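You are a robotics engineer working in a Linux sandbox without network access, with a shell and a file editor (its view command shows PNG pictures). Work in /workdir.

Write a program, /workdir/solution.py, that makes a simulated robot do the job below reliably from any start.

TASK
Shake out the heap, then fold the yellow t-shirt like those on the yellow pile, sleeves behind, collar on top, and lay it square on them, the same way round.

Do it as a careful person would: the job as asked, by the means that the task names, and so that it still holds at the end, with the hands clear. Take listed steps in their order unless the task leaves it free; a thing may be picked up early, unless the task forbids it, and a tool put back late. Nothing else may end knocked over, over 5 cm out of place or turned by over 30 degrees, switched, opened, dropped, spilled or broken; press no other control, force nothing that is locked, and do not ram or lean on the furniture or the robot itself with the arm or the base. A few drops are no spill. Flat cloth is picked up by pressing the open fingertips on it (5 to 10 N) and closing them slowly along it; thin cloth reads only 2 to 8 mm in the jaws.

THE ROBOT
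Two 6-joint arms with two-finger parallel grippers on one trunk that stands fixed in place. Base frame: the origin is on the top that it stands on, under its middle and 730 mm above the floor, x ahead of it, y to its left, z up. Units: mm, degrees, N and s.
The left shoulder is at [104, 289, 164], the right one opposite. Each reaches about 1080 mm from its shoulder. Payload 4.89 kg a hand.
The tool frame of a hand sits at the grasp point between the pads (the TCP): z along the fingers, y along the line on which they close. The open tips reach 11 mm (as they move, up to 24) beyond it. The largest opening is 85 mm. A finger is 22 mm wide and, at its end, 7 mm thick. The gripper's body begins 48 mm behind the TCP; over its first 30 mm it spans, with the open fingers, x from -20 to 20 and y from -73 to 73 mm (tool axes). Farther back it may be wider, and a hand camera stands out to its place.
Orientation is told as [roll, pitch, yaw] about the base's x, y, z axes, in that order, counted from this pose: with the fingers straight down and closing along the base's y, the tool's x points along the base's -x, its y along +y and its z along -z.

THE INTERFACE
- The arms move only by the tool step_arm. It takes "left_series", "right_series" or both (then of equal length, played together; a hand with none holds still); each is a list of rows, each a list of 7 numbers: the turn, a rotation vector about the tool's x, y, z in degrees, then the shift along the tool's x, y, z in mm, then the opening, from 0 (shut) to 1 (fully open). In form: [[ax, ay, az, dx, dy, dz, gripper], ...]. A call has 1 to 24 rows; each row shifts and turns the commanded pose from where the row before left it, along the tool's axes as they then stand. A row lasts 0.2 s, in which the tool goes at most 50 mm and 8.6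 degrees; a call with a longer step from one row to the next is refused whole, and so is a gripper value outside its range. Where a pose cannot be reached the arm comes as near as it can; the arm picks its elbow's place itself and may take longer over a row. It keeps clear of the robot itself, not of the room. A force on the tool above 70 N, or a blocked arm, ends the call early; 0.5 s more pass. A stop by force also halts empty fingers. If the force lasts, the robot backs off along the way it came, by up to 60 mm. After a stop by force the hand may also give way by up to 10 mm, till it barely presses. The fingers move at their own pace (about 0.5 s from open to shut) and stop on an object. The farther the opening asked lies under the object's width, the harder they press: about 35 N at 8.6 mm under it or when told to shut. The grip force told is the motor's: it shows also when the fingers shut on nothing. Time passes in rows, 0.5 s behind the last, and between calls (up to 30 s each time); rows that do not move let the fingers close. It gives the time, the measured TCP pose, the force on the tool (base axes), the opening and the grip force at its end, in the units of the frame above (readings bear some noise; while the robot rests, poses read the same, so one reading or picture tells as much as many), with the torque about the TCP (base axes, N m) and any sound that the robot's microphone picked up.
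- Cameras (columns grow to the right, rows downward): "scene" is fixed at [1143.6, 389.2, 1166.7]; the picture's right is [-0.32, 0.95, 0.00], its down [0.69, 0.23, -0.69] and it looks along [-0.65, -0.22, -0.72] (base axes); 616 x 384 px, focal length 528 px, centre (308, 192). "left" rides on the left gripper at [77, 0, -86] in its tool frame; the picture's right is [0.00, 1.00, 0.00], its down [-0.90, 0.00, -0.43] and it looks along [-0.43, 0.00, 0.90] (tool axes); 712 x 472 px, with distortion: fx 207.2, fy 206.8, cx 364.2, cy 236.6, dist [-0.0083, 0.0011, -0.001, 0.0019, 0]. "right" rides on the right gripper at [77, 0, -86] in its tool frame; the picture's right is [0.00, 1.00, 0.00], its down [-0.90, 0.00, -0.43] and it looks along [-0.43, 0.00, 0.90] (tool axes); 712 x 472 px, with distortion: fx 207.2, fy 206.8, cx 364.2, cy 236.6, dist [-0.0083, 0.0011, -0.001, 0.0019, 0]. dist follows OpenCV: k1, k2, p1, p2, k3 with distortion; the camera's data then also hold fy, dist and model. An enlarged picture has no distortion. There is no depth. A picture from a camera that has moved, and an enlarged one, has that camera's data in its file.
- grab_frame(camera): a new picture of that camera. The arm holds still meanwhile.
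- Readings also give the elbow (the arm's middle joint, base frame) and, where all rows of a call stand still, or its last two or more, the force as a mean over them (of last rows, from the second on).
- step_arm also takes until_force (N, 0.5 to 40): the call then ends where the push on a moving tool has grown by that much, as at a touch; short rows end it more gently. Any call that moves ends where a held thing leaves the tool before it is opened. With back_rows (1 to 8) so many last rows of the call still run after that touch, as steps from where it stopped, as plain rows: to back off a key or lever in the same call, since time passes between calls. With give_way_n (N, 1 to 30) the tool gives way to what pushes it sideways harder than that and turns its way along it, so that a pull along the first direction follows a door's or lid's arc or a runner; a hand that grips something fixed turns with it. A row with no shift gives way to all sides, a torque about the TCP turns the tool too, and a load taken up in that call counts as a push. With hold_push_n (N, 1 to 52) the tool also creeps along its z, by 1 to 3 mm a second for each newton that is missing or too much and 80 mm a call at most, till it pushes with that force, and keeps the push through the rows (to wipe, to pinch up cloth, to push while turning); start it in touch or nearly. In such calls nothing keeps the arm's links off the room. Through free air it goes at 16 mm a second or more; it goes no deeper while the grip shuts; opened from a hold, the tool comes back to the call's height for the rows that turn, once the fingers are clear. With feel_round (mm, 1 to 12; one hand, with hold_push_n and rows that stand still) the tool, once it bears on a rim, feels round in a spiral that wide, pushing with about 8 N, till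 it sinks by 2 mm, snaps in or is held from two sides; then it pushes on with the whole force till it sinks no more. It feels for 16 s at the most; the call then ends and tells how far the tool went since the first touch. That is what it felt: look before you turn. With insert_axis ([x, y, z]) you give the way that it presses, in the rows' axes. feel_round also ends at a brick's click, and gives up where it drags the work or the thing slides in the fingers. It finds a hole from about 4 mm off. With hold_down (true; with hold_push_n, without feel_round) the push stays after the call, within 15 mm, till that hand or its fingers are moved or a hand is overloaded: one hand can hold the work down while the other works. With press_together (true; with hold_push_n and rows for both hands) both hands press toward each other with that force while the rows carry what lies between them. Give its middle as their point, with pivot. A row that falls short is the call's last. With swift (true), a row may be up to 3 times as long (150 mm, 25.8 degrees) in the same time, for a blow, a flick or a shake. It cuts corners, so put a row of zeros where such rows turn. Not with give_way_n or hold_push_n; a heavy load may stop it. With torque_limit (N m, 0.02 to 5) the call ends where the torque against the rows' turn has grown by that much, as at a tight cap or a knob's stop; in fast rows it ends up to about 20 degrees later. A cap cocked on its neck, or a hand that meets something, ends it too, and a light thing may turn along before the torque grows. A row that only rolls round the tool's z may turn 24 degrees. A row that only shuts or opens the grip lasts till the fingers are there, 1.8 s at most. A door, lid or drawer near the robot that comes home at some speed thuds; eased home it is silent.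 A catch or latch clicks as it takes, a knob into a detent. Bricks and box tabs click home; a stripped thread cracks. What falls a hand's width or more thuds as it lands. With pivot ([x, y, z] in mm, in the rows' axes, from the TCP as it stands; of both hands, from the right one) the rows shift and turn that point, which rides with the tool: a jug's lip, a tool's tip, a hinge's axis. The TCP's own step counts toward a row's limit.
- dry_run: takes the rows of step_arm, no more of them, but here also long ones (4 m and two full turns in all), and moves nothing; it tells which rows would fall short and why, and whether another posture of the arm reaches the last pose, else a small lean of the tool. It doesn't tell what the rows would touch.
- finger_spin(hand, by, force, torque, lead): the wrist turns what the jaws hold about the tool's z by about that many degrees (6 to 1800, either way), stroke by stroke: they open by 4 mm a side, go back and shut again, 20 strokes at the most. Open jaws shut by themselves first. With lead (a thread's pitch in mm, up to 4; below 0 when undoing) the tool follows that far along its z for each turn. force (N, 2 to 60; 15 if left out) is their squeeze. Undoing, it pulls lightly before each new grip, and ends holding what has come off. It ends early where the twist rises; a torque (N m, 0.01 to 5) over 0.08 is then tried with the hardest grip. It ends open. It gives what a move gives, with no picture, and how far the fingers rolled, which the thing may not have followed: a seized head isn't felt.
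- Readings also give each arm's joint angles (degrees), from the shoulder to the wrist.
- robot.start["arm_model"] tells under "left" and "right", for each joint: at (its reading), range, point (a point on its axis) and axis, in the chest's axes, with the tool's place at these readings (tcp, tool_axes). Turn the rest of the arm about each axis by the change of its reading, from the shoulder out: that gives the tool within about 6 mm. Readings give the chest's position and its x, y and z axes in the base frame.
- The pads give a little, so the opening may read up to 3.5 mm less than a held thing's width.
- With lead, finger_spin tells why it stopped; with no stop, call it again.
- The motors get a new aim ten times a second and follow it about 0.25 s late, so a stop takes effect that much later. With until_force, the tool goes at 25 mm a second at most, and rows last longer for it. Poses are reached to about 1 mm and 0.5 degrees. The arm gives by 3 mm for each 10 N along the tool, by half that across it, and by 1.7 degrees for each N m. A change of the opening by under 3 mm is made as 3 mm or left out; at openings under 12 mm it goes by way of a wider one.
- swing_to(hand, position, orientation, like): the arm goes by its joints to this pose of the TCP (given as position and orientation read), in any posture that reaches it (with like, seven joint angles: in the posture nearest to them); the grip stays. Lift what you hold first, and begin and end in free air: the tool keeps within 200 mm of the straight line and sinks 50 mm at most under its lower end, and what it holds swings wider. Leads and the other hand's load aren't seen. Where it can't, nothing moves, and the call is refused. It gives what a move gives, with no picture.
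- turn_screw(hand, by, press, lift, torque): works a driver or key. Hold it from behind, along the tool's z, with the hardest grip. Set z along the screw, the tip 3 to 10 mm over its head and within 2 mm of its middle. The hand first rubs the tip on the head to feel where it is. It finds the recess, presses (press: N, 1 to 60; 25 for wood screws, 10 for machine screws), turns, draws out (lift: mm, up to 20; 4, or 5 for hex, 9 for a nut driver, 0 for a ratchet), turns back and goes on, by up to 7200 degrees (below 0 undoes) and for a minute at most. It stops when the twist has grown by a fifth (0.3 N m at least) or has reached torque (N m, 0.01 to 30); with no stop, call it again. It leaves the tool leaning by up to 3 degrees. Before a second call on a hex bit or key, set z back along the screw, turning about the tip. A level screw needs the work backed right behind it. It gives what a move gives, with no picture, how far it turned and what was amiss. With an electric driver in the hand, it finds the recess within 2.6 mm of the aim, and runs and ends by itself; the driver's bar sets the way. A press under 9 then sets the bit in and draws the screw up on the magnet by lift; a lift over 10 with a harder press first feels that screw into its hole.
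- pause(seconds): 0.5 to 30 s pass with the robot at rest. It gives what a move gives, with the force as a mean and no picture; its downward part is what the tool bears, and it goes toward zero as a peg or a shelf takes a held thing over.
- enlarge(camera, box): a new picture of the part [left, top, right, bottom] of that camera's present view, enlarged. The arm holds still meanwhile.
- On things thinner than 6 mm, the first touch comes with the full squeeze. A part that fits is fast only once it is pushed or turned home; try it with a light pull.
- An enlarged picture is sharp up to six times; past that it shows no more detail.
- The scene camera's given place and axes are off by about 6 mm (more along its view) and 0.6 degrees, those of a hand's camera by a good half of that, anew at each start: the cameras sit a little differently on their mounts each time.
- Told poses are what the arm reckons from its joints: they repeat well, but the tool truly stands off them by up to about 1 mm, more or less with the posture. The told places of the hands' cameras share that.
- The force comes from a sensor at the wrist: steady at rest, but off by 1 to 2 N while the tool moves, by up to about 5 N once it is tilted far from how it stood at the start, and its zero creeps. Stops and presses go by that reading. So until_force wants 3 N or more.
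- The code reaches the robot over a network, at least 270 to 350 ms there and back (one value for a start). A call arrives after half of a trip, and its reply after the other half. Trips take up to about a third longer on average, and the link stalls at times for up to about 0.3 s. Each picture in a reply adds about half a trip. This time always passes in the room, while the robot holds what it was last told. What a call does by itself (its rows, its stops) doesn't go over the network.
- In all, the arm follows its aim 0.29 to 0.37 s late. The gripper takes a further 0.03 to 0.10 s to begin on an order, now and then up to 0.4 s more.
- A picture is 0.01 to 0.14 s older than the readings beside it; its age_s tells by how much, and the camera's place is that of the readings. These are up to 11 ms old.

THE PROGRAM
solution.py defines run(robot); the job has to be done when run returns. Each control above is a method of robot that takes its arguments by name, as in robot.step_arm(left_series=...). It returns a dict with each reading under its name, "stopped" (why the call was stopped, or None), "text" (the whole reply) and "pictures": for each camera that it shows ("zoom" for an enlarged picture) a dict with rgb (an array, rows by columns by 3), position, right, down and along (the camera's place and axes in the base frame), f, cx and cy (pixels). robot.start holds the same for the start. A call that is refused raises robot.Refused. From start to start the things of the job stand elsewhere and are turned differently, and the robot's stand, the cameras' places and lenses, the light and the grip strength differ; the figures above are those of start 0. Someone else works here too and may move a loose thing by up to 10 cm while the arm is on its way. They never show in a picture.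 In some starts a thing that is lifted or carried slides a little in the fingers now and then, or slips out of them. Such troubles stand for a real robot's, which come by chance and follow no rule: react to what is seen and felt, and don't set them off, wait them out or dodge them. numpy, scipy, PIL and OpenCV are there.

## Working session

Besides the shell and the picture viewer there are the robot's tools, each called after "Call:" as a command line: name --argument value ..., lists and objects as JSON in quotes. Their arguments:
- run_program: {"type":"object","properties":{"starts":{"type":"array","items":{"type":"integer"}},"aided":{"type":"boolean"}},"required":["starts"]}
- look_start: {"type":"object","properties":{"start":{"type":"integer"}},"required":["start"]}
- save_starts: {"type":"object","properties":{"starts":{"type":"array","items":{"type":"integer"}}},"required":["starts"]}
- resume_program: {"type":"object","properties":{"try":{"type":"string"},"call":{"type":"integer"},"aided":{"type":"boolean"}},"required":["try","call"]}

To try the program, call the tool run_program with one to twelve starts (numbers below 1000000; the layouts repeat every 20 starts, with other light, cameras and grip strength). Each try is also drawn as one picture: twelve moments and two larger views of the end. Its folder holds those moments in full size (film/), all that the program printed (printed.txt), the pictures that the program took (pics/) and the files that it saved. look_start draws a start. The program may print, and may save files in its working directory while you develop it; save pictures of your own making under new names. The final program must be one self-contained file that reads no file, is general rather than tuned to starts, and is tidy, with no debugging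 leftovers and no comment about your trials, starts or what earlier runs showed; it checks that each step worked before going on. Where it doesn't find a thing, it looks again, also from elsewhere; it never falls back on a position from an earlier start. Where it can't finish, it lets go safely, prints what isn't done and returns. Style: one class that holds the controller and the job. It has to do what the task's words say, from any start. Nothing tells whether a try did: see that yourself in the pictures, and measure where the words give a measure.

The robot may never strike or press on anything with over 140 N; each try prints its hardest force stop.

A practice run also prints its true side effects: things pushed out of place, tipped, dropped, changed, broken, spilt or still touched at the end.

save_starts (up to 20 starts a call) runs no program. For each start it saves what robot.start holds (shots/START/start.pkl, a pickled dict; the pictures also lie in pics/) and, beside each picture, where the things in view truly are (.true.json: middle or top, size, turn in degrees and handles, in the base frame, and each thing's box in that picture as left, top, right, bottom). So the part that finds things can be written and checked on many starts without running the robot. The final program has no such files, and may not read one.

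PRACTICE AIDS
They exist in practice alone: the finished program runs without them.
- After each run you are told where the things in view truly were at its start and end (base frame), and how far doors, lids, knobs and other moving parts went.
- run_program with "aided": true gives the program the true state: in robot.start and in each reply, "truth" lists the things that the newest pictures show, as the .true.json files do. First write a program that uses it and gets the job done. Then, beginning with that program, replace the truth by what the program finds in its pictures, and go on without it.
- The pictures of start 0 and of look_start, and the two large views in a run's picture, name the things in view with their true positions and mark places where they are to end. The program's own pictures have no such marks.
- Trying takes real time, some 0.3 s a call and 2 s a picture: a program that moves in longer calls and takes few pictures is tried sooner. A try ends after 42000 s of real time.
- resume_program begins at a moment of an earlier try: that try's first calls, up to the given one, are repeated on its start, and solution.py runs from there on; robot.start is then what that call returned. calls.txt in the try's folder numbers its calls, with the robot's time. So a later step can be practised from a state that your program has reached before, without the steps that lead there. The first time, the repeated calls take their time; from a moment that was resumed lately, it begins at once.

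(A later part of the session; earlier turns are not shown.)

```bash
cd /workdir/dev; cat src/3_sight.py src/4_survey.py src/5_open.py
```

```text
    # ---- pictures

    def picture(self, camera):
        self.now = {**self.now, **self.robot.grab_frame(camera=camera)}
        return self.now["pictures"][camera]

    @staticmethod
    def plan_view(picture, height):
        """Hue, saturation and brightness of a hand's picture on the level `height`; black where the hand hides it."""
        rays = np.dstack([GRID, np.full(GRID.shape[:2], height)]).astype(np.float32) - np.float32(picture["position"])
        right, down, depth = (rays @ np.float32(picture[axis]) for axis in ("right", "down", "along"))
        x, y = right / np.maximum(depth, 1.0), down / np.maximum(depth, 1.0)
        hidden = (depth < 1.0) | (np.abs(x) > 2) | (np.abs(y) > 2) | ((y > 0.13) & (np.abs(x) < 0.36 + 1.45 * y))
        x, y = np.where(hidden, 0, x), np.where(hidden, 0, y)
        k1, k2, p1, p2, k3 = (float(k) for k in picture["dist"])
        r = x * x + y * y
        gain = 1 + r * (k1 + r * (k2 + r * k3))
        u = picture["f"] * (x * gain + 2 * p1 * x * y + p2 * (r + 2 * x * x)) + picture["cx"]
        v = picture["fy"] * (y * gain + p1 * (r + 2 * y * y) + 2 * p2 * x * y) + picture["cy"]
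        rgb = cv2.remap(np.asarray(picture["rgb"], np.float32) / 255.0, np.float32(np.where(hidden, -9, u)), np.float32(v), cv2.INTER_LINEAR)
        return cv2.cvtColor(rgb, cv2.COLOR_RGB2HSV)

    @staticmethod
    def colours(hsv):
        """Where a plan view shows yellow cloth, and where the table's top."""
        hue, saturation, value = cv2.split(hsv)
        glaring = (hue > 48) & (saturation > 0.25) & (value > 0.86)
        yellow = (hue > 32.5) & (hue < 62) & ((saturation > 0.47) & (value > 0.12) | glaring)
        green = (hue > 55) & (hue < 160) & (saturation > 0.1) & (saturation <= 0.47) & (value > 0.1)
        return yellow, green & ~yellow

    def on_table(self, xy):
        """How far a point lies inside the table's edge."""
        return cv2.pointPolygonTest(self.table.astype(np.float32), (float(xy[0]), float(xy[1])), True)

    def look(self, hands, height=3.0):
        """The shirt in plan: 1 on it, -1 on the bare table, 0 where unseen; and the plan views."""
        views = [self.plan_view(self.picture(h), height) for h in hands]
        votes = sum(yellow.astype(int) - green for yellow, green in map(self.colours, views))
        top = stamp([self.table]) > 0
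        near = cv2.dilate(np.uint8(top), np.ones((31, 31), np.uint8)) > 0
        off_pile = np.linalg.norm(GRID - self.pile[0], axis=-1) > 200
        parts = [part for part in patches((votes > 0) & near & off_pile) if (part & top).sum() * CELL ** 2 > 4000]
        if not parts:
            raise Setback("the shirt is not in view")
        seen = np.where(top, -1.0, 0.0) * (votes < 0)
        seen[filled(parts[0]) & (votes >= 0)] = 1.0
        return seen.astype(np.float32), views

    def match(self, seen, shapes, turns, origin=None):
        """The shape (a list of polygons), place and turn that cover the seen cloth best, and the share that is amiss."""
        low = np.clip(cell_of(GRID[seen > 0].mean(0)) - 125, 0, len(GRID) - 250)
        window = np.s_[low[0]:low[0] + 250, low[1]:low[1] + 250]
        worth = np.where(seen == 0, np.float32(-0.05), seen)[window]

        def best_place(k, turn):
            polygons = [placed(polygon, np.zeros(2), turn) for polygon in shapes[k]]
            corner = np.vstack(polygons).min(0)
            size = tuple((np.ptp(np.vstack(polygons), axis=0) / CELL + 2).astype(int))
            score = cv2.matchTemplate(worth, np.float32(stamp(polygons, corner, size)), cv2.TM_CCORR)
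            places = GRID[window][:score.shape[0], :score.shape[1]] - corner
            if origin is not None:
                score = score - 0.04 * ((places - origin) ** 2).sum(-1)
            return score.max(), k, turn, places.reshape(-1, 2)[score.argmax()]

        _, k, turn, _ = max((best_place(k, turn) for k in range(len(shapes)) for turn in turns), key=lambda found: found[0])
        _, k, turn, place = max((best_place(k, turn + by) for by in np.arange(-4.5, 5, 1.5)), key=lambda found: found[0])
        cover = stamp([placed(polygon, place, turn) for polygon in shapes[k]]) > 0
        return k, place, turn, float(((seen > 0) & ~cover | (seen < 0) & cover).sum() / (seen > 0).sum())

    @staticmethod
    def local_fit(seen, shape, middle, turn, focus, radius):
        """Middle and turn at which a shape fits the seen outline round one of its points."""
        i, j = cell_of(placed(focus, middle, turn))
        half, play = int(radius / CELL), 14
        window = np.s_[i - half:i + half + 1, j - half:j + half + 1]
        disc = np.linalg.norm(GRID[window] - GRID[i, j], axis=-1) < radius
        around = seen[i - half - play:i + half + play + 1, j - half - play:j + half + play + 1]
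        shifts = GRID[:2 * play + 1, :2 * play + 1] - GRID[play, play]
        known = cv2.matchTemplate(np.abs(around), np.float32(disc), cv2.TM_CCORR)
        fits = []
        for by in np.arange(-21.0, 22.0, 3.0):
            origin = GRID[i, j] - placed(focus, np.zeros(2), turn + by)
            model = (2.0 * stamp([placed(layer, origin, turn + by) for layer in shape], GRID[window][0, 0], disc.shape) - 1) * disc
            wrong = (known - cv2.matchTemplate(around, np.float32(model), cv2.TM_CCORR)) / 2
            cost = wrong + 0.15 * cv2.matchTemplate(np.float32(around == 0), np.float32(model > 0), cv2.TM_CCORR) + 0.012 * (shifts ** 2).sum(-1) + 0.08 * by ** 2
            fits.append((cost.min(), origin + shifts.reshape(-1, 2)[cost.argmin()], turn + by))
        return min(fits, key=lambda fit: fit[0])[1:]

    def print_mask(self, views, cloth):
        """Where the dark disc with its orange middle shows on the cloth."""
        found = np.zeros(cloth.shape, bool)
        for hsv in views:
            yellow, green = self.colours(hsv)
            if (yellow & cloth).any():
                _, saturation, value = cv2.split(hsv / np.median(hsv[yellow & cloth], axis=0))
                found |= cloth & ~green & (value > 0.05) & ((value < 0.75) & (value + 1.5 * saturation < 1.9) | (hsv[..., 0] < 28))
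        return cv2.morphologyEx(np.uint8(found), cv2.MORPH_OPEN, np.ones((3, 3), np.uint8)) > 0

    def shows_print(self, seen, views):
        inside = cv2.erode(np.uint8(seen > 0), np.ones((7, 7), np.uint8)) > 0
        return self.print_mask(views, inside).sum() * CELL ** 2 > 1000

    @staticmethod
    def farthest_tip(seen, direction):
        """The cloth's outermost corner in a direction, and the way that it points."""
        cloth = GRID[seen > 0]
        rim = GRID[(seen > 0) & (cv2.erode(np.uint8(seen > 0), np.ones((3, 3), np.uint8)) == 0)]
        rim = rim[rim @ direction > (rim @ direction).max() - 60]
        pointing = np.array([point - cloth[np.linalg.norm(cloth - point, axis=1) < 55].mean(0) for point in rim])
        k = np.argmax(rim @ direction + 6.0 * np.linalg.norm(pointing, axis=1))
        return rim[k], unit(pointing[k])

    # ---- the table and the pile

    def round_mast(self, hand, start, goal):
        """A path between the arm's foot and the mast, from a pose in front to one behind or back."""
        angles = [self.inward(hand, pose) for pose in (start, goal)]
        path = []
        for angle in sorted((70.0, 95.0, 120.0, 145.0), reverse=angles[0] > angles[1]):
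            if min(angles) + 10 < angle < max(angles) - 10:
                share = (angle - angles[0]) / (angles[1] - angles[0])
                pose = start + (goal - start) * share
                pose[:2] = self.base[hand] + np.interp(angle, [70, 120, 145], [280, 275, 330]) * heading(-SIDE[hand] * angle)
                pose[4:6] = -15.0 * heading(-SIDE[hand] * angle)
                path.append(shifted(pose, gap=goal[6]))
        return path + [goal]

    def rear_pose(self, hand, farther=0.0):
        return self.look_pose(hand, (-150.0 - farther, SIDE[hand] * 280.0), 600.0, -SIDE[hand] * 85.0)

    def look_round(self, farther=0.0):
        """Finds the table's top and the pile, from in front of the mast and from behind it."""
        front = {h: self.look_pose(h, (440.0 - farther, SIDE[h] * 230.0), 600.0) for h in HANDS}
        rear = {h: self.rear_pose(h, farther) for h in HANDS}
        self.move({h: [front[h]] for h in HANDS})
        pictures = [self.picture(h) for h in HANDS]
        self.move({h: self.round_mast(h, front[h], rear[h]) for h in HANDS})
        pictures += [self.picture(h) for h in HANDS]
        for middle in self.read_survey(pictures):
            self.carrier = min(HANDS, key=lambda h: np.linalg.norm(middle - self.base[h]))
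            self.pile = self.measure_pile(middle)
            self.move({self.carrier: [rear[self.carrier]]})
            if self.pile:
                break
        self.move({h: self.round_mast(h, rear[h], front[h]) for h in HANDS})
        if not self.pile:
            raise Setback("the pile is not in view")
        under = placed(list(itertools.product((-100.0, 100.0), repeat=2)), *self.pile[:2])
        self.table = cv2.convexHull(np.float32([*self.table, *under]))[:, 0].astype(float)

    def read_survey(self, pictures):
        """Notes the table's outline and returns the middles of the yellow things on it, the hindmost first."""
        yellow, green = np.any([self.colours(self.plan_view(picture, 0.0)) for picture in pictures], axis=0)
        tops = [part for whole in patches(yellow | green)[:1] for part in patches(whole & green)]
        if not tops:
            raise Setback("the table is not in view")
        self.table = cv2.convexHull(GRID[np.any(tops, axis=0)].astype(np.float32))[:, 0].astype(float)
        yellow = sum(self.colours(self.plan_view(picture, 40.0))[0].astype(int) for picture in pictures) > 0
        middles = [GRID[part].mean(0) for part in patches(yellow) if part.sum() * CELL ** 2 > 12000]
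        return sorted((m for m in middles if self.on_table(m) > 60 and m[0] < 60), key=lambda m: m[0])

    def view_over(self, hand, xy, height):
        """The clear pose nearest to having the hand's camera over a point behind the mast."""
        for pull in (0.0, 60.0, 120.0, 180.0, 240.0):
            spot = xy + pull * unit(np.array([-200.0, SIDE[hand] * 230.0]) - xy)
            for yaw in (120.0, 150.0, 90.0, 180.0, 60.0):
                pose = self.look_pose(hand, spot, height, -SIDE[hand] * yaw)
                if self.path_leeway({hand: [pose]}) > 8:
                    return pose
        raise Setback("the pile is out of reach")

    def measure_pile(self, middle):
        """Middle, collar bearing and (width, length) of the pile's top shirt, looked at from close by."""
        found = None
        for _ in range(3):
            self.move({self.carrier: [self.view_over(self.carrier, middle, 500.0)]})
            found = self.folded_shirt(self.plan_view(self.picture(self.carrier), PILE_HEIGHT), middle)
            if not found or np.linalg.norm(found[0] - middle) < 40:
                break
            middle = found[0]
        return found

    def top_shirt(self, hsv, near):
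        """The yellow patch that a plan view shows near a point and the middle of the disc on it, or None."""
        yellow = self.colours(hsv)[0] & (np.linalg.norm(GRID - near, axis=-1) < 270)
        if yellow.sum() * CELL ** 2 < 12000:
            return None
        hue, saturation = np.median(hsv[yellow], axis=0)[:2]
        for part in patches(yellow & (hsv[..., 0] > min(hue, 44.0) - 5) & (hsv[..., 1] > 0.84 * saturation))[:1]:
            whole = stamp([cv2.convexHull(GRID[part].astype(np.float32))[:, 0]])
            for disc in patches(self.print_mask([hsv], cv2.erode(whole, np.ones((5, 5), np.uint8)) > 0))[:1]:
                return whole > 0, GRID[disc].mean(0)
        return None

    def folded_shirt(self, hsv, near):
        """Middle, collar bearing and (width, length) of a folded shirt that a plan view shows near a point, or None."""
        found = self.top_shirt(hsv, near)
        if not found:
            return None
        patch, disc = found
        middle, angle, size = outline_box(GRID[patch])
        if patch.sum() * CELL ** 2 < 0.85 * size.prod() or size.min() < 160 or size.max() > 330:
            return None
        k = max(range(4), key=lambda quarter: heading(angle + 90 * quarter) @ (middle - disc))
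        return middle, wrap(angle + 90 * k), size if k % 2 else size[::-1]

    # ---- opening the shirt out

    def choose_layout(self):
        """Picks the corner by which the folded shirt is drawn to the pile, and where and which way round it is folded."""
        self.gate = 0.465 * self.base[self.carrier]
        self.lane = bearing(across(self.gate) * SIDE[self.carrier])
        self.corner = np.sign(wrap(self.lane - self.pile[1] - 180.0)) or 1.0
        self.top_hand, self.hem_hand = HANDS if self.corner > 0 else HANDS[::-1]
        side, options = SIDE[self.top_hand], []
        for tilt, x, y in itertools.product(range(0, 16, 5), range(180, 240, 5), range(-30, 35, 5)):
            middle, turn = np.array([x, y], float), side * (90.0 - tilt)
            spots = np.array([(192, 56 - HALF_LENGTH), (255, HALF_LENGTH - 180), (100, HALF_LENGTH), (-72, 45 - HALF_LENGTH), (-70, HALF_LENGTH - 8)])
            *far, near_hem, near_top = placed(spots * (side, 1), middle, turn)
            feet = np.linalg.norm([near_hem - self.base[self.hem_hand], near_top - self.base[self.top_hand]], axis=1) - 195
            room = [*map(self.on_table, far), *feet, x - 165.0, near_top @ (1.0, -0.75 * side) + 40]
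            options.append((min(*room, 18.0) + 0.05 * np.minimum(room, 40.0).sum() - 0.6 * tilt, middle, turn))
        _, self.middle, self.turn = max(options, key=lambda option: option[0])

    def shake_heap(self):
        """Takes the heap by its top, shakes it and draws it out on the table."""
        self.move(self.to_look(HANDS))
        spot = innermost(self.look(HANDS, 30.0)[0] > 0)
        hand = self.hem_hand
        yaw = max((-SIDE[hand] * turn for turn in (45, 75, 15, 105)), key=lambda y: min(15, self.leeway({hand: self.stance(hand, at(spot, 20), y)})))
        self.make_room(hand, [self.stance(hand, at(spot, z), yaw) for z in (20.0, 260.0)])
        for height in (72.0, 40.0, 16.0):
            over = self.stance(hand, at(spot, height), yaw, FULL_GAP)
            self.move({hand: [shifted(over, up=up) for up in (120, 50, 15, 0)] + [shifted(over, up=2 * i, gap=gap) for i, gap in enumerate((40, 0, 0), 1)]})
            if self.holds(hand):
                break
        else:
            self.move({hand: [shifted(self.pose[hand], up=60, gap=PINCH_GAP)]})
            if not self.pinch({hand: (spot, heading(yaw + 90), [at(spot, 200.0)])}):
                raise Setback("the heap could not be picked up")
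        side = SIDE[hand]
        shakes = [(300, -side * 110 + side * 25 * (-1) ** i, 470 + 45 * (-1) ** i) for i in range(5)]
        self.move({hand: self.carried(hand, [at(spot, 260)] + shakes, -side * 45 - self.pose[hand][3])}, 110.0)
        self.move({hand: self.carried(hand, [(300, -side * 110, 320), (290, side * 80, 110), (280, side * 190, 45)])}, 70.0)
        self.move({hand: self.let_go({hand: (0, 0)})[hand] + [self.rest_pose(hand)], OTHER[hand]: [self.pose[OTHER[hand]]] * 5 + [self.side_look(OTHER[hand], -side * 70)]})

    def side_look(self, hand, y):
        return self.look_pose(hand, (290.0, y), 430.0, -SIDE[hand] * 10.0)

    def pinch_end(self, hand, direction, seen=None):
        """Pinches the corner of the cloth that lies farthest in a direction."""
        for _ in range(3):
            tip, outward = self.farthest_tip(self.look([hand])[0] if seen is None else seen, np.array(direction))
            if self.pinch({hand: (tip - 40.0 * outward, outward, [(200, SIDE[hand] * 255, 110)])}):
                return
            self.move({hand: [self.side_look(hand, tip[1] + SIDE[hand] * 100)]})
            seen = None
        raise Setback("the cloth's end could not be pinched")

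    def draw_out(self, hand):
        """Hangs the shirt from one hand, shakes it and draws it out; the other hand pinches the end that trails."""
        other, side = OTHER[hand], SIDE[hand]
        high = np.array([300, -side * 150, 625.0])
        lift = self.carried(hand, [self.pose[hand][:3] + 60 * UP, (300, side * 40, 220), (300, 0, 340)], -side * 50 - self.pose[hand][3])
        self.move({hand: lift, other: [self.pose[other], shifted(self.pose[other], gap=PINCH_GAP), self.rest_pose(other)]}, 100.0)
        self.move({hand: self.carried(hand, [high, high - 80 * UP] * 2 + [high])}, 100.0)
        draw = self.carried(hand, [(300, -side * 190, 560), (300, -side * 40, 440), (300, side * 270, 270)])
        self.move({hand: draw, other: [self.pose[other]] * 2 + [self.side_look(other, -side * 170)]}, 70.0)
        self.pinch_end(other, (0.0, -side))

    def spread(self, slack_width, height):
        """Raises both hands and draws them apart till the cloth is taut; returns how far apart they may stay."""
        self.move({h: self.carried(h, [self.pose[h][:3] + 50 * UP, (440, SIDE[h] * slack_width / 2, height)]) for h in HANDS}, 100.0)
        self.play({h: self.carried(h, [(440, SIDE[h] * (slack_width / 2 + 95), height)]) for h in HANDS}, until_force=3.0)
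        if not all(map(self.holds, HANDS)):
            raise Setback("the cloth slipped out of the fingers")
        return self.pose["left"][1] - self.pose["right"][1] - 20.0

    def lay_doubled(self):
        """Lays down the shirt that hangs between a hem corner and the far sleeve, lets that sleeve go and looks."""
        hand, width = self.top_hand, self.spread(np.linalg.norm(self.pose["left"][:3] - self.pose["right"][:3]), 400.0)
        way = [(470, 0, 360), (420, 0, 300), (260, 0, 150), (205, 10, 90)]
        self.move({h: self.carried(h, [(x, SIDE[h] * (width / 2 - slack), z) for x, slack, z in way]) for h in HANDS}, 70.0)
        self.move({hand: [shifted(self.pose[hand], up=up, gap=PINCH_GAP) for up in (-10, -5, 90)] + [self.look_pose(hand, (310.0, SIDE[hand] * 60.0), 520.0)]})
        return self.look([hand])[0]

    def pinch_free_shoulder(self, seen):
        """Takes and lifts the shoulder that lies on the side of the held hem corner; tells whether it lay free."""
        hand, side, hem = self.top_hand, SIDE[self.top_hand], self.pose[self.hem_hand][:2]
        seen = seen * (GRID[..., 0] > hem[0] + 70)
        if (seen > 0).sum() * CELL ** 2 < 15000:
            return False
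        corner, slants = np.array([15 - HALF_WIDTH, 15 - HALF_LENGTH]), np.arange(14.0, 55.0, 5.0)

        def doubled(points, slant):
            along, beside = (points - corner) @ heading(90 - slant), (points - corner) @ heading(-slant)
            return np.stack([side * np.abs(beside), along], -1)

        shapes = [[doubled(layer, slant) for layer in creased(SHIRT, corner, heading(-slant))] for slant in slants]
        k, origin, turn, amiss = self.match(seen, shapes, side * 90.0 + np.array([-9.0, 0.0, 9.0]), hem - (25.0, 0.0))
        if slants[k] < 31 or amiss > (0.105 if slants[k] > 36 else 0.095) * self.lenience:
            return False
        shoulder = placed(doubled(np.array([-SHOULDER, HALF_LENGTH - 36]), slants[k]), origin, turn)
        turn -= side * slants[k]
        along, outward = heading(turn), self.far_side(turn)
        spot = self.edge_along(seen, shoulder, along) - 32.0 * along - PINCH_GAP / 2 * outward
        spin = wrap(side * 90.0 - turn)
        if not self.pinch({hand: (spot, outward, [at(spot, 120), (440, side * 190, 450), (110, side * 190, 40)])}, spin=spin):
            return False
        self.move({hand: self.carried(hand, [self.pose[hand][:3] + 120 * UP], spin)}, 100.0)
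        return True

    @staticmethod
    def edge_along(seen, start, outward):
        """Where the cloth ends on a line through a point near its edge."""
        line = start + np.arange(-60.0, 100.0, 2.0)[:, None] * outward
        inside = np.where(seen[tuple(cell_of(line).T)] > 0, 1, -1)
        return line[np.argmax(np.cumsum(inside))]

    def ends_in_sleeve(self, seen, direction):
        """Whether the cloth's outermost corner narrows behind a cuff's width, as a sleeve does and the hem does not."""
        away = np.linalg.norm(GRID[seen > 0] - self.farthest_tip(seen, direction)[0], axis=1)
        inner, outer = ((np.abs(away - radius) < 7).sum() / radius for radius in (82.0, 132.0))
        return outer < 0.885 * inner

    def open_out(self):
        """From any state to the shirt lying open across the table, by the corners that trail when it is drawn out."""
        side, ahead = SIDE[self.top_hand], np.array([1.0, 0.0])
        self.shake_heap()
        self.pinch_end(self.top_hand, (0.0, side))
        self.draw_out(self.top_hand)
        holder = self.hem_hand
        for _ in range(7):
            self.draw_out(holder)
            seen, holder = self.lay_doubled(), self.top_hand
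            if self.pinch_free_shoulder(seen):
                width = self.spread(340.0, 450.0)
                if 352 < width < 422:
                    return self.lay_open(width)
                holder = self.hem_hand
                continue
            if not self.ends_in_sleeve(seen, ahead):
                holder = self.hem_hand
                self.move({holder: self.let_go({holder: (0, 0)})[holder], self.top_hand: [self.rest_pose(self.top_hand)]})
            self.pinch_end(holder, ahead, seen)
        raise Setback("the shirt did not open")

    def lay_open(self, width):
        """Lays down the shirt that hangs by the shoulder and the hem corner of one side, where the table has most room."""
        side, outward = SIDE[self.top_hand], np.array([1.0, 0.0])
        middle = max(range(-20, 41, 10), key=lambda y: min(self.on_table((490, y + side * 110)), self.on_table((420, y - side * HALF_LENGTH))))
        hem = np.array([100.0, middle - side * (HALF_LENGTH - 28)])
        routes = {self.hem_hand: self.way_down(hem, outward, SLEEVE + 150), self.top_hand: self.way_down(hem + (5, side * width), outward, SLEEVE + SHOULDER)}
        self.lay(routes, {self.hem_hand: side * 90.0 - self.pose[self.hem_hand][3], self.top_hand: 0.0}, -outward)

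    @staticmethod
    def way_down(end, outward, hang):
        """The way of a hand that lays down cloth of this hanging length, so that it lies `outward` of the way's end."""
        way = np.vstack([hang * np.array([(1.16, 1.1), (0.95, 0.8), (0.355, 0.355)]), (22, 42), (0, 13)])
        return [at(end + out * outward, z) for out, z in way]

    def lay(self, routes, spins, onward):
        """Lays down the shirt that hangs from both hands, its lower end first."""
        self.move({h: self.carried(h, [self.pose[h][:3] + 50 * UP, routes[h][0]], spins[h]) for h in HANDS}, 100.0)
        self.move({h: self.carried(h, routes[h][1:]) for h in HANDS}, 60.0)
        self.release({h: onward for h in HANDS})

    def step_off(self, onward):
        """Lets go, brushing the cloth's ends over as far as the arms have room for that."""
        for share in (1.0, 0.5, 0.0):
            paths, room = self.steer(self.let_go({h: share * direction for h, direction in onward.items()}))
            if room > 15 or room > 0 and self.in_reach(paths):
                break
        if not self.play(paths):
            self.raise_hands(onward)

    def release(self, onward):
        """Lets go and brings the cameras back over the table."""
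        self.step_off(onward)
        self.move(self.to_look(HANDS))

    def raise_hands(self, hands):
        """Opens the jaws and raises the hands, the one farther from the mast first."""
        for hand in sorted(hands, key=lambda h: -np.linalg.norm(self.pose[h][:2])):
            heights = (2.0, 4.0, 6.0 + max(0.0, 100 - self.pose[hand][2]), 8.0 + max(0.0, 300 - self.pose[hand][2]))
            self.play(self.steer({hand: [shifted(self.pose[hand], up=up, gap=PINCH_GAP) for up in heights]})[0])
```

```bash
cd /workdir/dev; cat wrap.py job.py build.sh ed.py sum.sh; ls ../runs | tail -5; ls ../runs/023*; nproc
```

```text
# ---------------- development wrapper
import time, traceback
from PIL import Image
def fmt(x):
    if isinstance(x,np.ndarray): return str(np.round(x).astype(int).tolist()).replace(' ','')
    if isinstance(x,(float,np.floating)): return f'{x:.2f}' if abs(x)<3 else f'{x:.0f}'
    if isinstance(x,(tuple,list)): return '('+','.join(map(fmt,x))+')'
    if isinstance(x,dict): return '{'+' '.join(f'{k[0]}:{fmt(v)}' for k,v in x.items())+'}'
    return str(x)
class Dev(ShirtFolder):
    def __init__(s,robot):
        super().__init__(robot); s.f=open('log.txt','w'); s.t0=time.time(); s.k=0; s.im=None; s.tr=None; s.truth()
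    def say(s,*a): print(*map(fmt,a),file=s.f,flush=True)
    def where(s):
        return next(f'{f.name}' for f in traceback.extract_stack()[::-1] if f.name not in('where','play','move','look','picture','match','pinch','<dictcomp>','<listcomp>','release','lay','steer','look_down','packet'))
    def truth(s):
        for t in s.now.get('truth',[]):
            if t['name']=='yellow band t-shirt':
                c=fmt(np.array(t['own_corners']+[t['neck']]))+f" open {t['lies_open']} top {t['top_z']:.0f}"; s.T=t
                if c[:40]!=s.tr: s.say('    truth',c)
                s.tr=c[:40]
    def picture(s,c):
        p=super().picture(c); s.truth(); s.n=getattr(s,'n',0)+1; return p
    def choose_layout(s):
        super().choose_layout(); s.say('pile',s.pile,s.carrier,'edges',s.table.sum(1).max(),(s.table[:,0]-s.table[:,1]).max()); s.say('layout',s.middle,s.turn)
    def look_at_pile(s):
        super().look_at_pile(); s.say('pile',s.pile,s.carrier)
    def misfit(s,*a):
        s.arrived=True
        try: r=super().misfit(*a); s.say('result',r); return r
        finally: s.say('    pic misfit',f'#{s.n}')
    def attempt(s,n):
        try: super().attempt(n); s.say('DONE')
        except Exception as e: s.say('SETBACK',e); raise
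    def detour(s,*a):
        s.say('DETOUR',a[0]); r=super().detour(*a); s.say('DETOUR',r); return r
    def why(s,paths):
        return min(((float(d[k].min()),' '.join(k),p) for p in s.steps(paths,70.,25.) for d in [s.margins(p)] for k in d),key=lambda a:a[0])
    def steer(s,paths):
        t=time.process_time(); r=super().steer(paths)
        if r[1]<6: s.say('   path',s.where(),s.why(r[0]),f'{time.process_time()-t:.1f}s')
        return r
    def play(s,paths,pace=48.0,**o):
        ok=super().play(paths,pace,**o); n=s.now
        s.say(f"[{time.time()-s.t0:.0f}|{n['t']}]",s.where(),'PINCH' if 'hold_push_n' in o else '','' if ok else 'SHORT '+str(n['stopped'])[:90],*[f"{h[0]}{fmt(s.read_pose(h,0)[:6])} F{np.linalg.norm(n[h+'_contact_force']):.0f} g{n[h+'_finger_gap']}/{n[h+'_finger_force']:.0f}" for h in paths]); return ok
    def flush(s):
        if s.im is not None: Image.fromarray(s.im).save(f'view{s.k:02d}.png')
    def px(s,P): P=np.asarray(P,float); return np.round(np.stack([(440-P[...,1])/2,(700-P[...,0])/2],-1)).astype(np.int32)
    def look(s,hands,height=3.0):
        seen,views=super().look(hands,height); s.k+=1
        rgb=[cv2.cvtColor(v,cv2.COLOR_HSV2RGB) for v in views]; w=[sum(s.colours(v))*1.+(v[...,2]>0)*0.01 for v in views]
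        im=(sum(r*k[...,None] for r,k in zip(rgb,w))/(sum(w)[...,None]+1e-6)*255).clip(0,255).astype(np.uint8)
        s.im=cv2.resize(im[400:205:-1,335:115:-1],None,fx=2,fy=2,interpolation=cv2.INTER_CUBIC); s.say('    view',s.k,s.where(),*[f'#{s.n-i}' for i in range(len(hands))][::-1])
        cv2.polylines(s.im,[s.px(s.table)],True,(255,255,255)); cv2.putText(s.im,s.where(),(4,385),0,0.5,(255,255,255))
        if hasattr(s,'T'):
            for i,p in enumerate(s.T['own_corners']+[s.T['neck']]): cv2.putText(s.im,'hhssn'[i],tuple(s.px(p[:2])+[-3,4]),0,0.45,(255,0,0))
        s.flush(); return seen,views
    def match(s,seen,shapes,turns,origin=None):
        r=super().match(seen,shapes,turns,origin); s.say('    match',r)
        cv2.polylines(s.im,[s.px(placed(p,r[1],r[2])) for p in shapes[r[0]]],True,(0,255,255)); s.flush(); return r
    def shows_print(s,*a):
        r=super().shows_print(*a); s.say('    print',r,int(s.print_mask(a[1],cv2.erode(np.uint8(a[0]>0),np.ones((7,7),np.uint8))>0).sum()*16)); return r
    def near_crease(s,*a):
        r=super().near_crease(*a); s.say('    crease',r[1],r[2],'fits',a[1])
        for p in r[0].values(): cv2.circle(s.im,tuple(s.px(p)),3,(255,0,255),1)
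        s.flush(); return r
    def in_reach(s,*a):
        r=super().in_reach(*a); s.say('    dry',r); return r
    def spread(s,*a):
        r=super().spread(*a); s.say('    width',r); return r
    def seen_box(s,*a):
        r=super().seen_box(*a); s.say('    box',r[0],bearing(r[1]),r[2]); return r
    def pinch(s,edges,*a,**k):
        for spot,o,_ in edges.values(): cv2.line(s.im,tuple(s.px(spot)),tuple(s.px(spot+o*PINCH_GAP)),(255,0,255),2)
        s.flush(); return super().pinch(edges,*a,**k)
def run(robot):
    if 'arm_model' not in robot.start:
        robot.start['arm_model']={h:{'point':[[60.,SIDE[h]*420.,0]]} for h in HANDS}
    if 'left_position' not in robot.start or 'right_position' not in robot.start: robot.start.update(robot.pause(seconds=0.5))
    s=Dev(robot)
    try: job(s)
    except Setback as e: s.say('STOPPED',e); print('STOPPED',e)
    except Exception: s.say('CRASH',traceback.format_exc()); print(traceback.format_exc())
TIME_LIMIT=200.
def job(s):
    import os
    if os.environ.get('FLAT'): s.open_out=lambda: s.move(s.to_look(HANDS))
    s.lenience=float(os.environ.get('LEN',1)); s.run()
cd /workdir; cat dev/src/[1-9]*.py dev/wrap.py dev/job.py > solution.py
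import glob
def rep(a,b,cnt=1):
    hits=[f for f in glob.glob('/workdir/dev/src/*.py')+['/workdir/dev/wrap.py','/workdir/dev/job.py'] if a in open(f).read()]
    assert hits,('missing',a[:60])
    n=sum(open(f).read().count(a) for f in hits); assert cnt==0 or n==cnt,(n,a[:60])
    for f in hits: s=open(f).read(); open(f,'w').write(s.replace(a,b))
def method(name,text):
    import re
    for f in glob.glob('/workdir/dev/src/*.py'):
        s=open(f).read(); m=re.search(r'(    @staticmethod\n)?    def '+name+r'\(.*?(?=^    def |^    @|^    # ----|^\S|\Z)',s,re.S|re.M)
        if m: open(f,'w').write(s[:m.start()]+(text.strip('\n')+'\n\n' if text else '')+s[m.end():]); return
    raise Exception(name)
r=$1; shift
for n in $@; do echo == $n; grep -E "^pile|width|crease|box|result|SETB|STOP|CRASH|DONE|DETOUR|SHORT [^s]|fetch PINCH|half PINCH" /workdir/runs/${r}_start$n/log.txt | sed 's/ fits.*//; s/^    //' | cut -c1-110 | uniq | tr '\n' ';'; echo; done
023_start32
023_start34
023_start45
023_start67
023_start69
../runs/023_start30:
calls.txt
film
film.png
log.txt
pics
printed.txt
solution.py
view01.png
view02.png
view03.png
view04.png
view05.png
view06.png
view07.png
view08.png
view09.png
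view10.png
view11.png
view12.png
view13.png
view14.png

../runs/023_start32:
calls.txt
film
film.png
log.txt
pics
printed.txt
solution.py
view01.png
view02.png
view03.png
view04.png
view05.png
view06.png
view07.png
view08.png
view09.png
view10.png
view11.png
view12.png
view13.png
view14.png
view15.png
view16.png
view17.png
view18.png
view19.png
view20.png
view21.png
view22.png
view23.png
view24.png
view25.png
view26.png
view27.png

../runs/023_start34:
calls.txt
film
film.png
log.txt
pics
printed.txt
solution.py
view01.png
view02.png
view03.png
view04.png
view05.png
view06.png
view07.png
view08.png
view09.png
view10.png
view11.png
view12.png
view13.png
view14.png
view15.png

../runs/023_start45:
calls.txt
film
film.png
log.txt
pics
printed.txt
solution.py
view01.png
view02.png
view03.png
view04.png
view05.png
view06.png
view07.png
view08.png
view09.png
view10.png

../runs/023_start67:
calls.txt
film
film.png
log.txt
pics
printed.txt
solution.py
view01.png
view02.png
view03.png
view04.png
view05.png
view06.png
view07.png
view08.png
view09.png
view10.png

../runs/023_start69:
calls.txt
film
film.png
log.txt
pics
printed.txt
solution.py
view01.png
view02.png
view03.png
view04.png
view05.png
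view06.png
view07.png
view08.png
view09.png
view10.png
2
```

```bash
cd /workdir/runs; for n in 30 32 34 45 67 69; do echo == $n; grep -n -A14 "fold_in_half" 023_start$n/log.txt | grep -E "fold_in_half|box|SETB|dry|path" | head -14 | cut -c1-230; done
```

```text
== 30
112:    view 13 fold_in_half #24 #25
113-    box [194,-20] 80 [190,471]
114-    dry True
115:[3247|231.2] fold_in_half   l[301,190,6,-10,-36,6] F12 g51.1/2 r[164,222,4,-10,-12,2] F1 g50.5/0
116:[3308|234.6] fold_in_half PINCH  l[299,166,9,-10,-36,6] F11 g1.9/14 r[160,199,5,-10,-12,2] F9 g3.1/32
117:[3410|239.8] fold_in_half   l[226,-242,17,-10,-18,-13] F4 g1.9/15 r[85,-224,19,-10,-5,-32] F2 g2.8/32
119:[3466|244.4] fold_in_half   l[357,188,473,0,-4,-1] F0 g85.2/0 r[360,-189,472,0,-4,0] F1 g85.2/0
126-    box [166,-147] 81 [197,221]
127-    dry True
131-    dry True
== 32
86:    view 10 fold_in_half #20 #21
87-    box [210,-2] 86 [200,479]
88:   path fold_in_half (3,both arms,{l:[298,219,116,-4,-36,3,50] r:[159,246,116,-4,-24,2,50]}) 0.3s
89-    dry False
90:   path fold_in_half (1.49,both arms,{l:[298,219,6,-4,-36,3,50] r:[159,246,6,176,0,0,50]}) 0.3s
91-    dry False
92:   path fold_in_half (3,both arms,{l:[298,219,116,-184,-36,3,50] r:[159,246,116,-4,-24,2,50]}) 0.3s
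93-    dry False
94:   path fold_in_half (-14,both arms,{l:[159,246,24,-184,-12,1,50] r:[298,219,24,-4,-36,3,50]}) 0.3s
95:   path fold_in_half (2.77,left arm,{l:[159,246,6,-184,-12,1,50] r:[298,219,6,176,-36,3,50]}) 0.3s
96-    dry True
97:[2593|186.1] fold_in_half  SHORT None l[297,219,100,-184,-24,2] F2 g50.5/0 r[159,246,90,176,0,0] F0 g49.9/0
98-SETBACK a hand did not arrive
229:    view 26 fold_in_half #42 #43
== 34
86:    view 10 fold_in_half #20 #21
87-    box [200,-11] 80 [199,476]
88-    dry False
89-    dry False
90:   path fold_in_half (-18,left arm,{l:[176,226,6,-190,0,0,50] r:[313,200,6,-10,-35,6,50]}) 0.2s
91:[2374|175.5] fold_in_half   l[312,200,6,-11,-36,6] F10 g50.8/1 r[175,226,3,-10,-12,2] F5 g50.5/0
92:[2437|178.3] fold_in_half PINCH  l[310,176,9,-10,-36,7] F12 g2.3/9 r[171,202,6,-10,-12,2] F7 g3.6/29
93:[2584|183.5] fold_in_half  SHORT stopped in row 18 (left hand): the held thing left the tool; the commanded pose is now the l[227,-233,18,-10,-32,6] F1 g0.0/0 r[89,-211,20,-10,-4,-29] F5 g3.6/29
94-SETBACK the cloth slipped out of the fingers
95-   path raise_hands (2.92,both arms,{l:[227,-233,308,-10,-43,8,50] r:[89,-211,20,-10,-4,-29,0]}) 0.0s
== 45
77:    view 9 fold_in_half #18 #19
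78-    box [201,3] 82 [181,476]
79:[2380|166.6] fold_in_half   l[167,246,6,-8,-36,5] F9 g51.3/2 r[303,210,6,172,-36,5] F6 g50.8/1
80:[2452|169.4] fold_in_half PINCH  l[166,222,9,-8,-36,5] F13 g4.1/8 r[301,186,9,172,-36,5] F10 g4.1/7
81:[2598|175.4] fold_in_half   l[95,-206,18,-8,-4,-31] F4 g3.2/19 r[236,-211,19,172,-9,-10] F1 g3.2/5
82-    dry False
84:[2677|181.0] fold_in_half   l[355,190,472,0,-4,-1] F1 g85.3/0 r[358,-190,473,0,-4,0] F1 g85.3/0
91-    box [180,-116] 90 [196,221]
92-    dry True
93-    dry True
94-    dry True
95-   path lay_on_pile (-8,both arms,{l:[256,-12,20,0,-36,-9,50] r:[104,-12,20,180,-12,-9,50]}) 0.5s
96-    dry True
== 67
78:    view 9 fold_in_half #19 #20
79-    box [179,3] 76 [185,478]
80:   path fold_in_half (-14,both arms,{l:[47,-237,61,-14,-19,-12,0] r:[186,-260,61,-14,-23,-40,0]}) 0.3s
81:   path fold_in_half (2.27,both arms,{l:[47,-237,61,-14,-23,-27,0] r:[186,-260,61,166,-19,-24,0]}) 0.3s
82-    dry False
83:   path fold_in_half (-17,both arms,{l:[171,252,24,-194,-12,3,50] r:[304,206,24,-14,-35,9,50]}) 0.3s
84:   path fold_in_half (-14,both arms,{l:[47,-237,61,-194,-19,-12,0] r:[186,-260,61,166,-23,-40,0]}) 0.3s
85-    dry False
86:[2357|163.4] fold_in_half   l[302,206,6,-14,-36,9] F15 g51.2/2 r[170,252,5,166,0,0] F1 g50.0/0
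87:[2432|166.8] fold_in_half PINCH  l[300,182,10,-14,-35,9] F15 g2.8/8 r[164,229,4,166,0,0] F8 g2.4/24
88:[2570|172.6] fold_in_half   l[194,-221,18,-14,-35,-8] F4 g2.4/7 r[56,-200,19,166,4,-11] F1 g2.4/24
90:[2645|178.0] fold_in_half   l[357,190,472,0,-4,0] F0 g84.8/0 r[359,-189,473,0,-4,0] F1 g84.8/0
97-    box [150,-140] 66 [194,234]
98-    dry True
== 69
77:    view 9 fold_in_half #19 #20
78-    box [231,-8] 92 [203,474]
79-    dry True
80:   path fold_in_half (-16,both arms,{l:[158,225,10,-178,-12,0,50] r:[298,216,10,2,-36,-1,50]}) 0.2s
81:[2245|160.5] fold_in_half   l[155,225,6,2,-36,-1] F9 g51.3/2 r[299,216,6,182,-36,-1] F11 g51.3/2
82:[2316|163.4] fold_in_half PINCH  l[159,201,9,2,-36,-1] F11 g2.7/21 r[302,192,9,182,-36,-1] F8 g0.0/18
83:[2371|165.6] fold_in_half   r[299,206,7,182,-36,-2] F10 g50.7/1
84:[2454|168.5] fold_in_half PINCH  r[302,182,9,182,-36,-1] F11 g2.4/21
85:[2603|174.3] fold_in_half   l[163,-232,19,2,1,-32] F1 g2.4/21 r[305,-214,18,182,-1,-2] F1 g2.4/21
86-   path step_off (6,right joints,{l:[166,-288,63,2,-23,-33,50] r:[305,-269,51,182,-2,-2,50]}) 0.0s
87-    dry False
89:[2667|180.0] fold_in_half   l[358,190,472,0,-4,-1] F0 g84.7/0 r[358,-189,473,0,-4,0] F0 g85.3/0
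96-    box [233,-138] 92 [207,222]
97-    dry True
```

```bash
cd /workdir/runs; grep -n -E "18[0-6]\.[0-9]" 023_start32/calls.txt | cut -c1-400 | head -20; sed -n 84,112p 023_start32/log.txt | cut -c1-250; cat 023_start32/printed.txt
```

```text
82:82 180.5 s dry_run
83:83 181.2 s dry_run
84:84 182.1 s dry_run
85:85 186.1 s step_arm
[2566|175.4] step_off   l[154,104,89,86,0,0] F1 g50.5/0 r[200,-195,93,86,-6,-7] F2 g49.9/0
[2571|177.5] fold_far_side   l[359,189,472,0,-4,0] F0 g85.3/0 r[359,-190,472,0,-4,0] F2 g85.3/0
    view 10 fold_in_half #20 #21
    box [210,-2] 86 [200,479]
   path fold_in_half (3,both arms,{l:[298,219,116,-4,-36,3,50] r:[159,246,116,-4,-24,2,50]}) 0.3s
    dry False
   path fold_in_half (1.49,both arms,{l:[298,219,6,-4,-36,3,50] r:[159,246,6,176,0,0,50]}) 0.3s
    dry False
   path fold_in_half (3,both arms,{l:[298,219,116,-184,-36,3,50] r:[159,246,116,-4,-24,2,50]}) 0.3s
    dry False
   path fold_in_half (-14,both arms,{l:[159,246,24,-184,-12,1,50] r:[298,219,24,-4,-36,3,50]}) 0.3s
   path fold_in_half (2.77,left arm,{l:[159,246,6,-184,-12,1,50] r:[298,219,6,176,-36,3,50]}) 0.3s
    dry True
[2593|186.1] fold_in_half  SHORT None l[297,219,100,-184,-24,2] F2 g50.5/0 r[159,246,90,176,0,0] F0 g49.9/0
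SETBACK a hand did not arrive
[2597|188.8] raise_hands   l[296,218,308,-184,-24,2] F1 g50.5/0
[2601|191.4] raise_hands   r[158,246,308,176,0,0] F1 g49.9/0
[2606|194.1] start_over   l[358,189,474,0,-4,0] F1 g85.3/0 r[359,-189,475,0,-4,0] F1 g85.3/0
    view 11 start_over #22 #23
pile ([-371,-142],-55,[205,228]) right edges 780 628
layout [210,-5] 85
[2613|196.6] shake_heap   l[358,189,474,0,-4,0] F1 g85.3/0 r[360,-189,475,0,-4,0] F1 g85.3/0
    view 12 shake_heap #24 #25
[2623|199.6] make_room   l[429,419,330,-10,0,0] F1 g85.3/0
[2630|202.5] shake_heap   r[206,-120,78,45,0,0] F1 g0.0/32
[2637|205.0] shake_heap   r[206,-120,46,45,0,0] F1 g0.0/29
[2648|207.5] shake_heap   r[206,-120,22,45,0,0] F1 g0.0/31
[2652|209.4] shake_heap   r[206,-120,82,45,0,0] F1 g49.6/0
[2664|211.7] shake_heap   r[188,-101,6,45,0,0] F1 g49.6/0
Setback: a hand did not arrive.
Done: the shirt lies folded on the pile.
```

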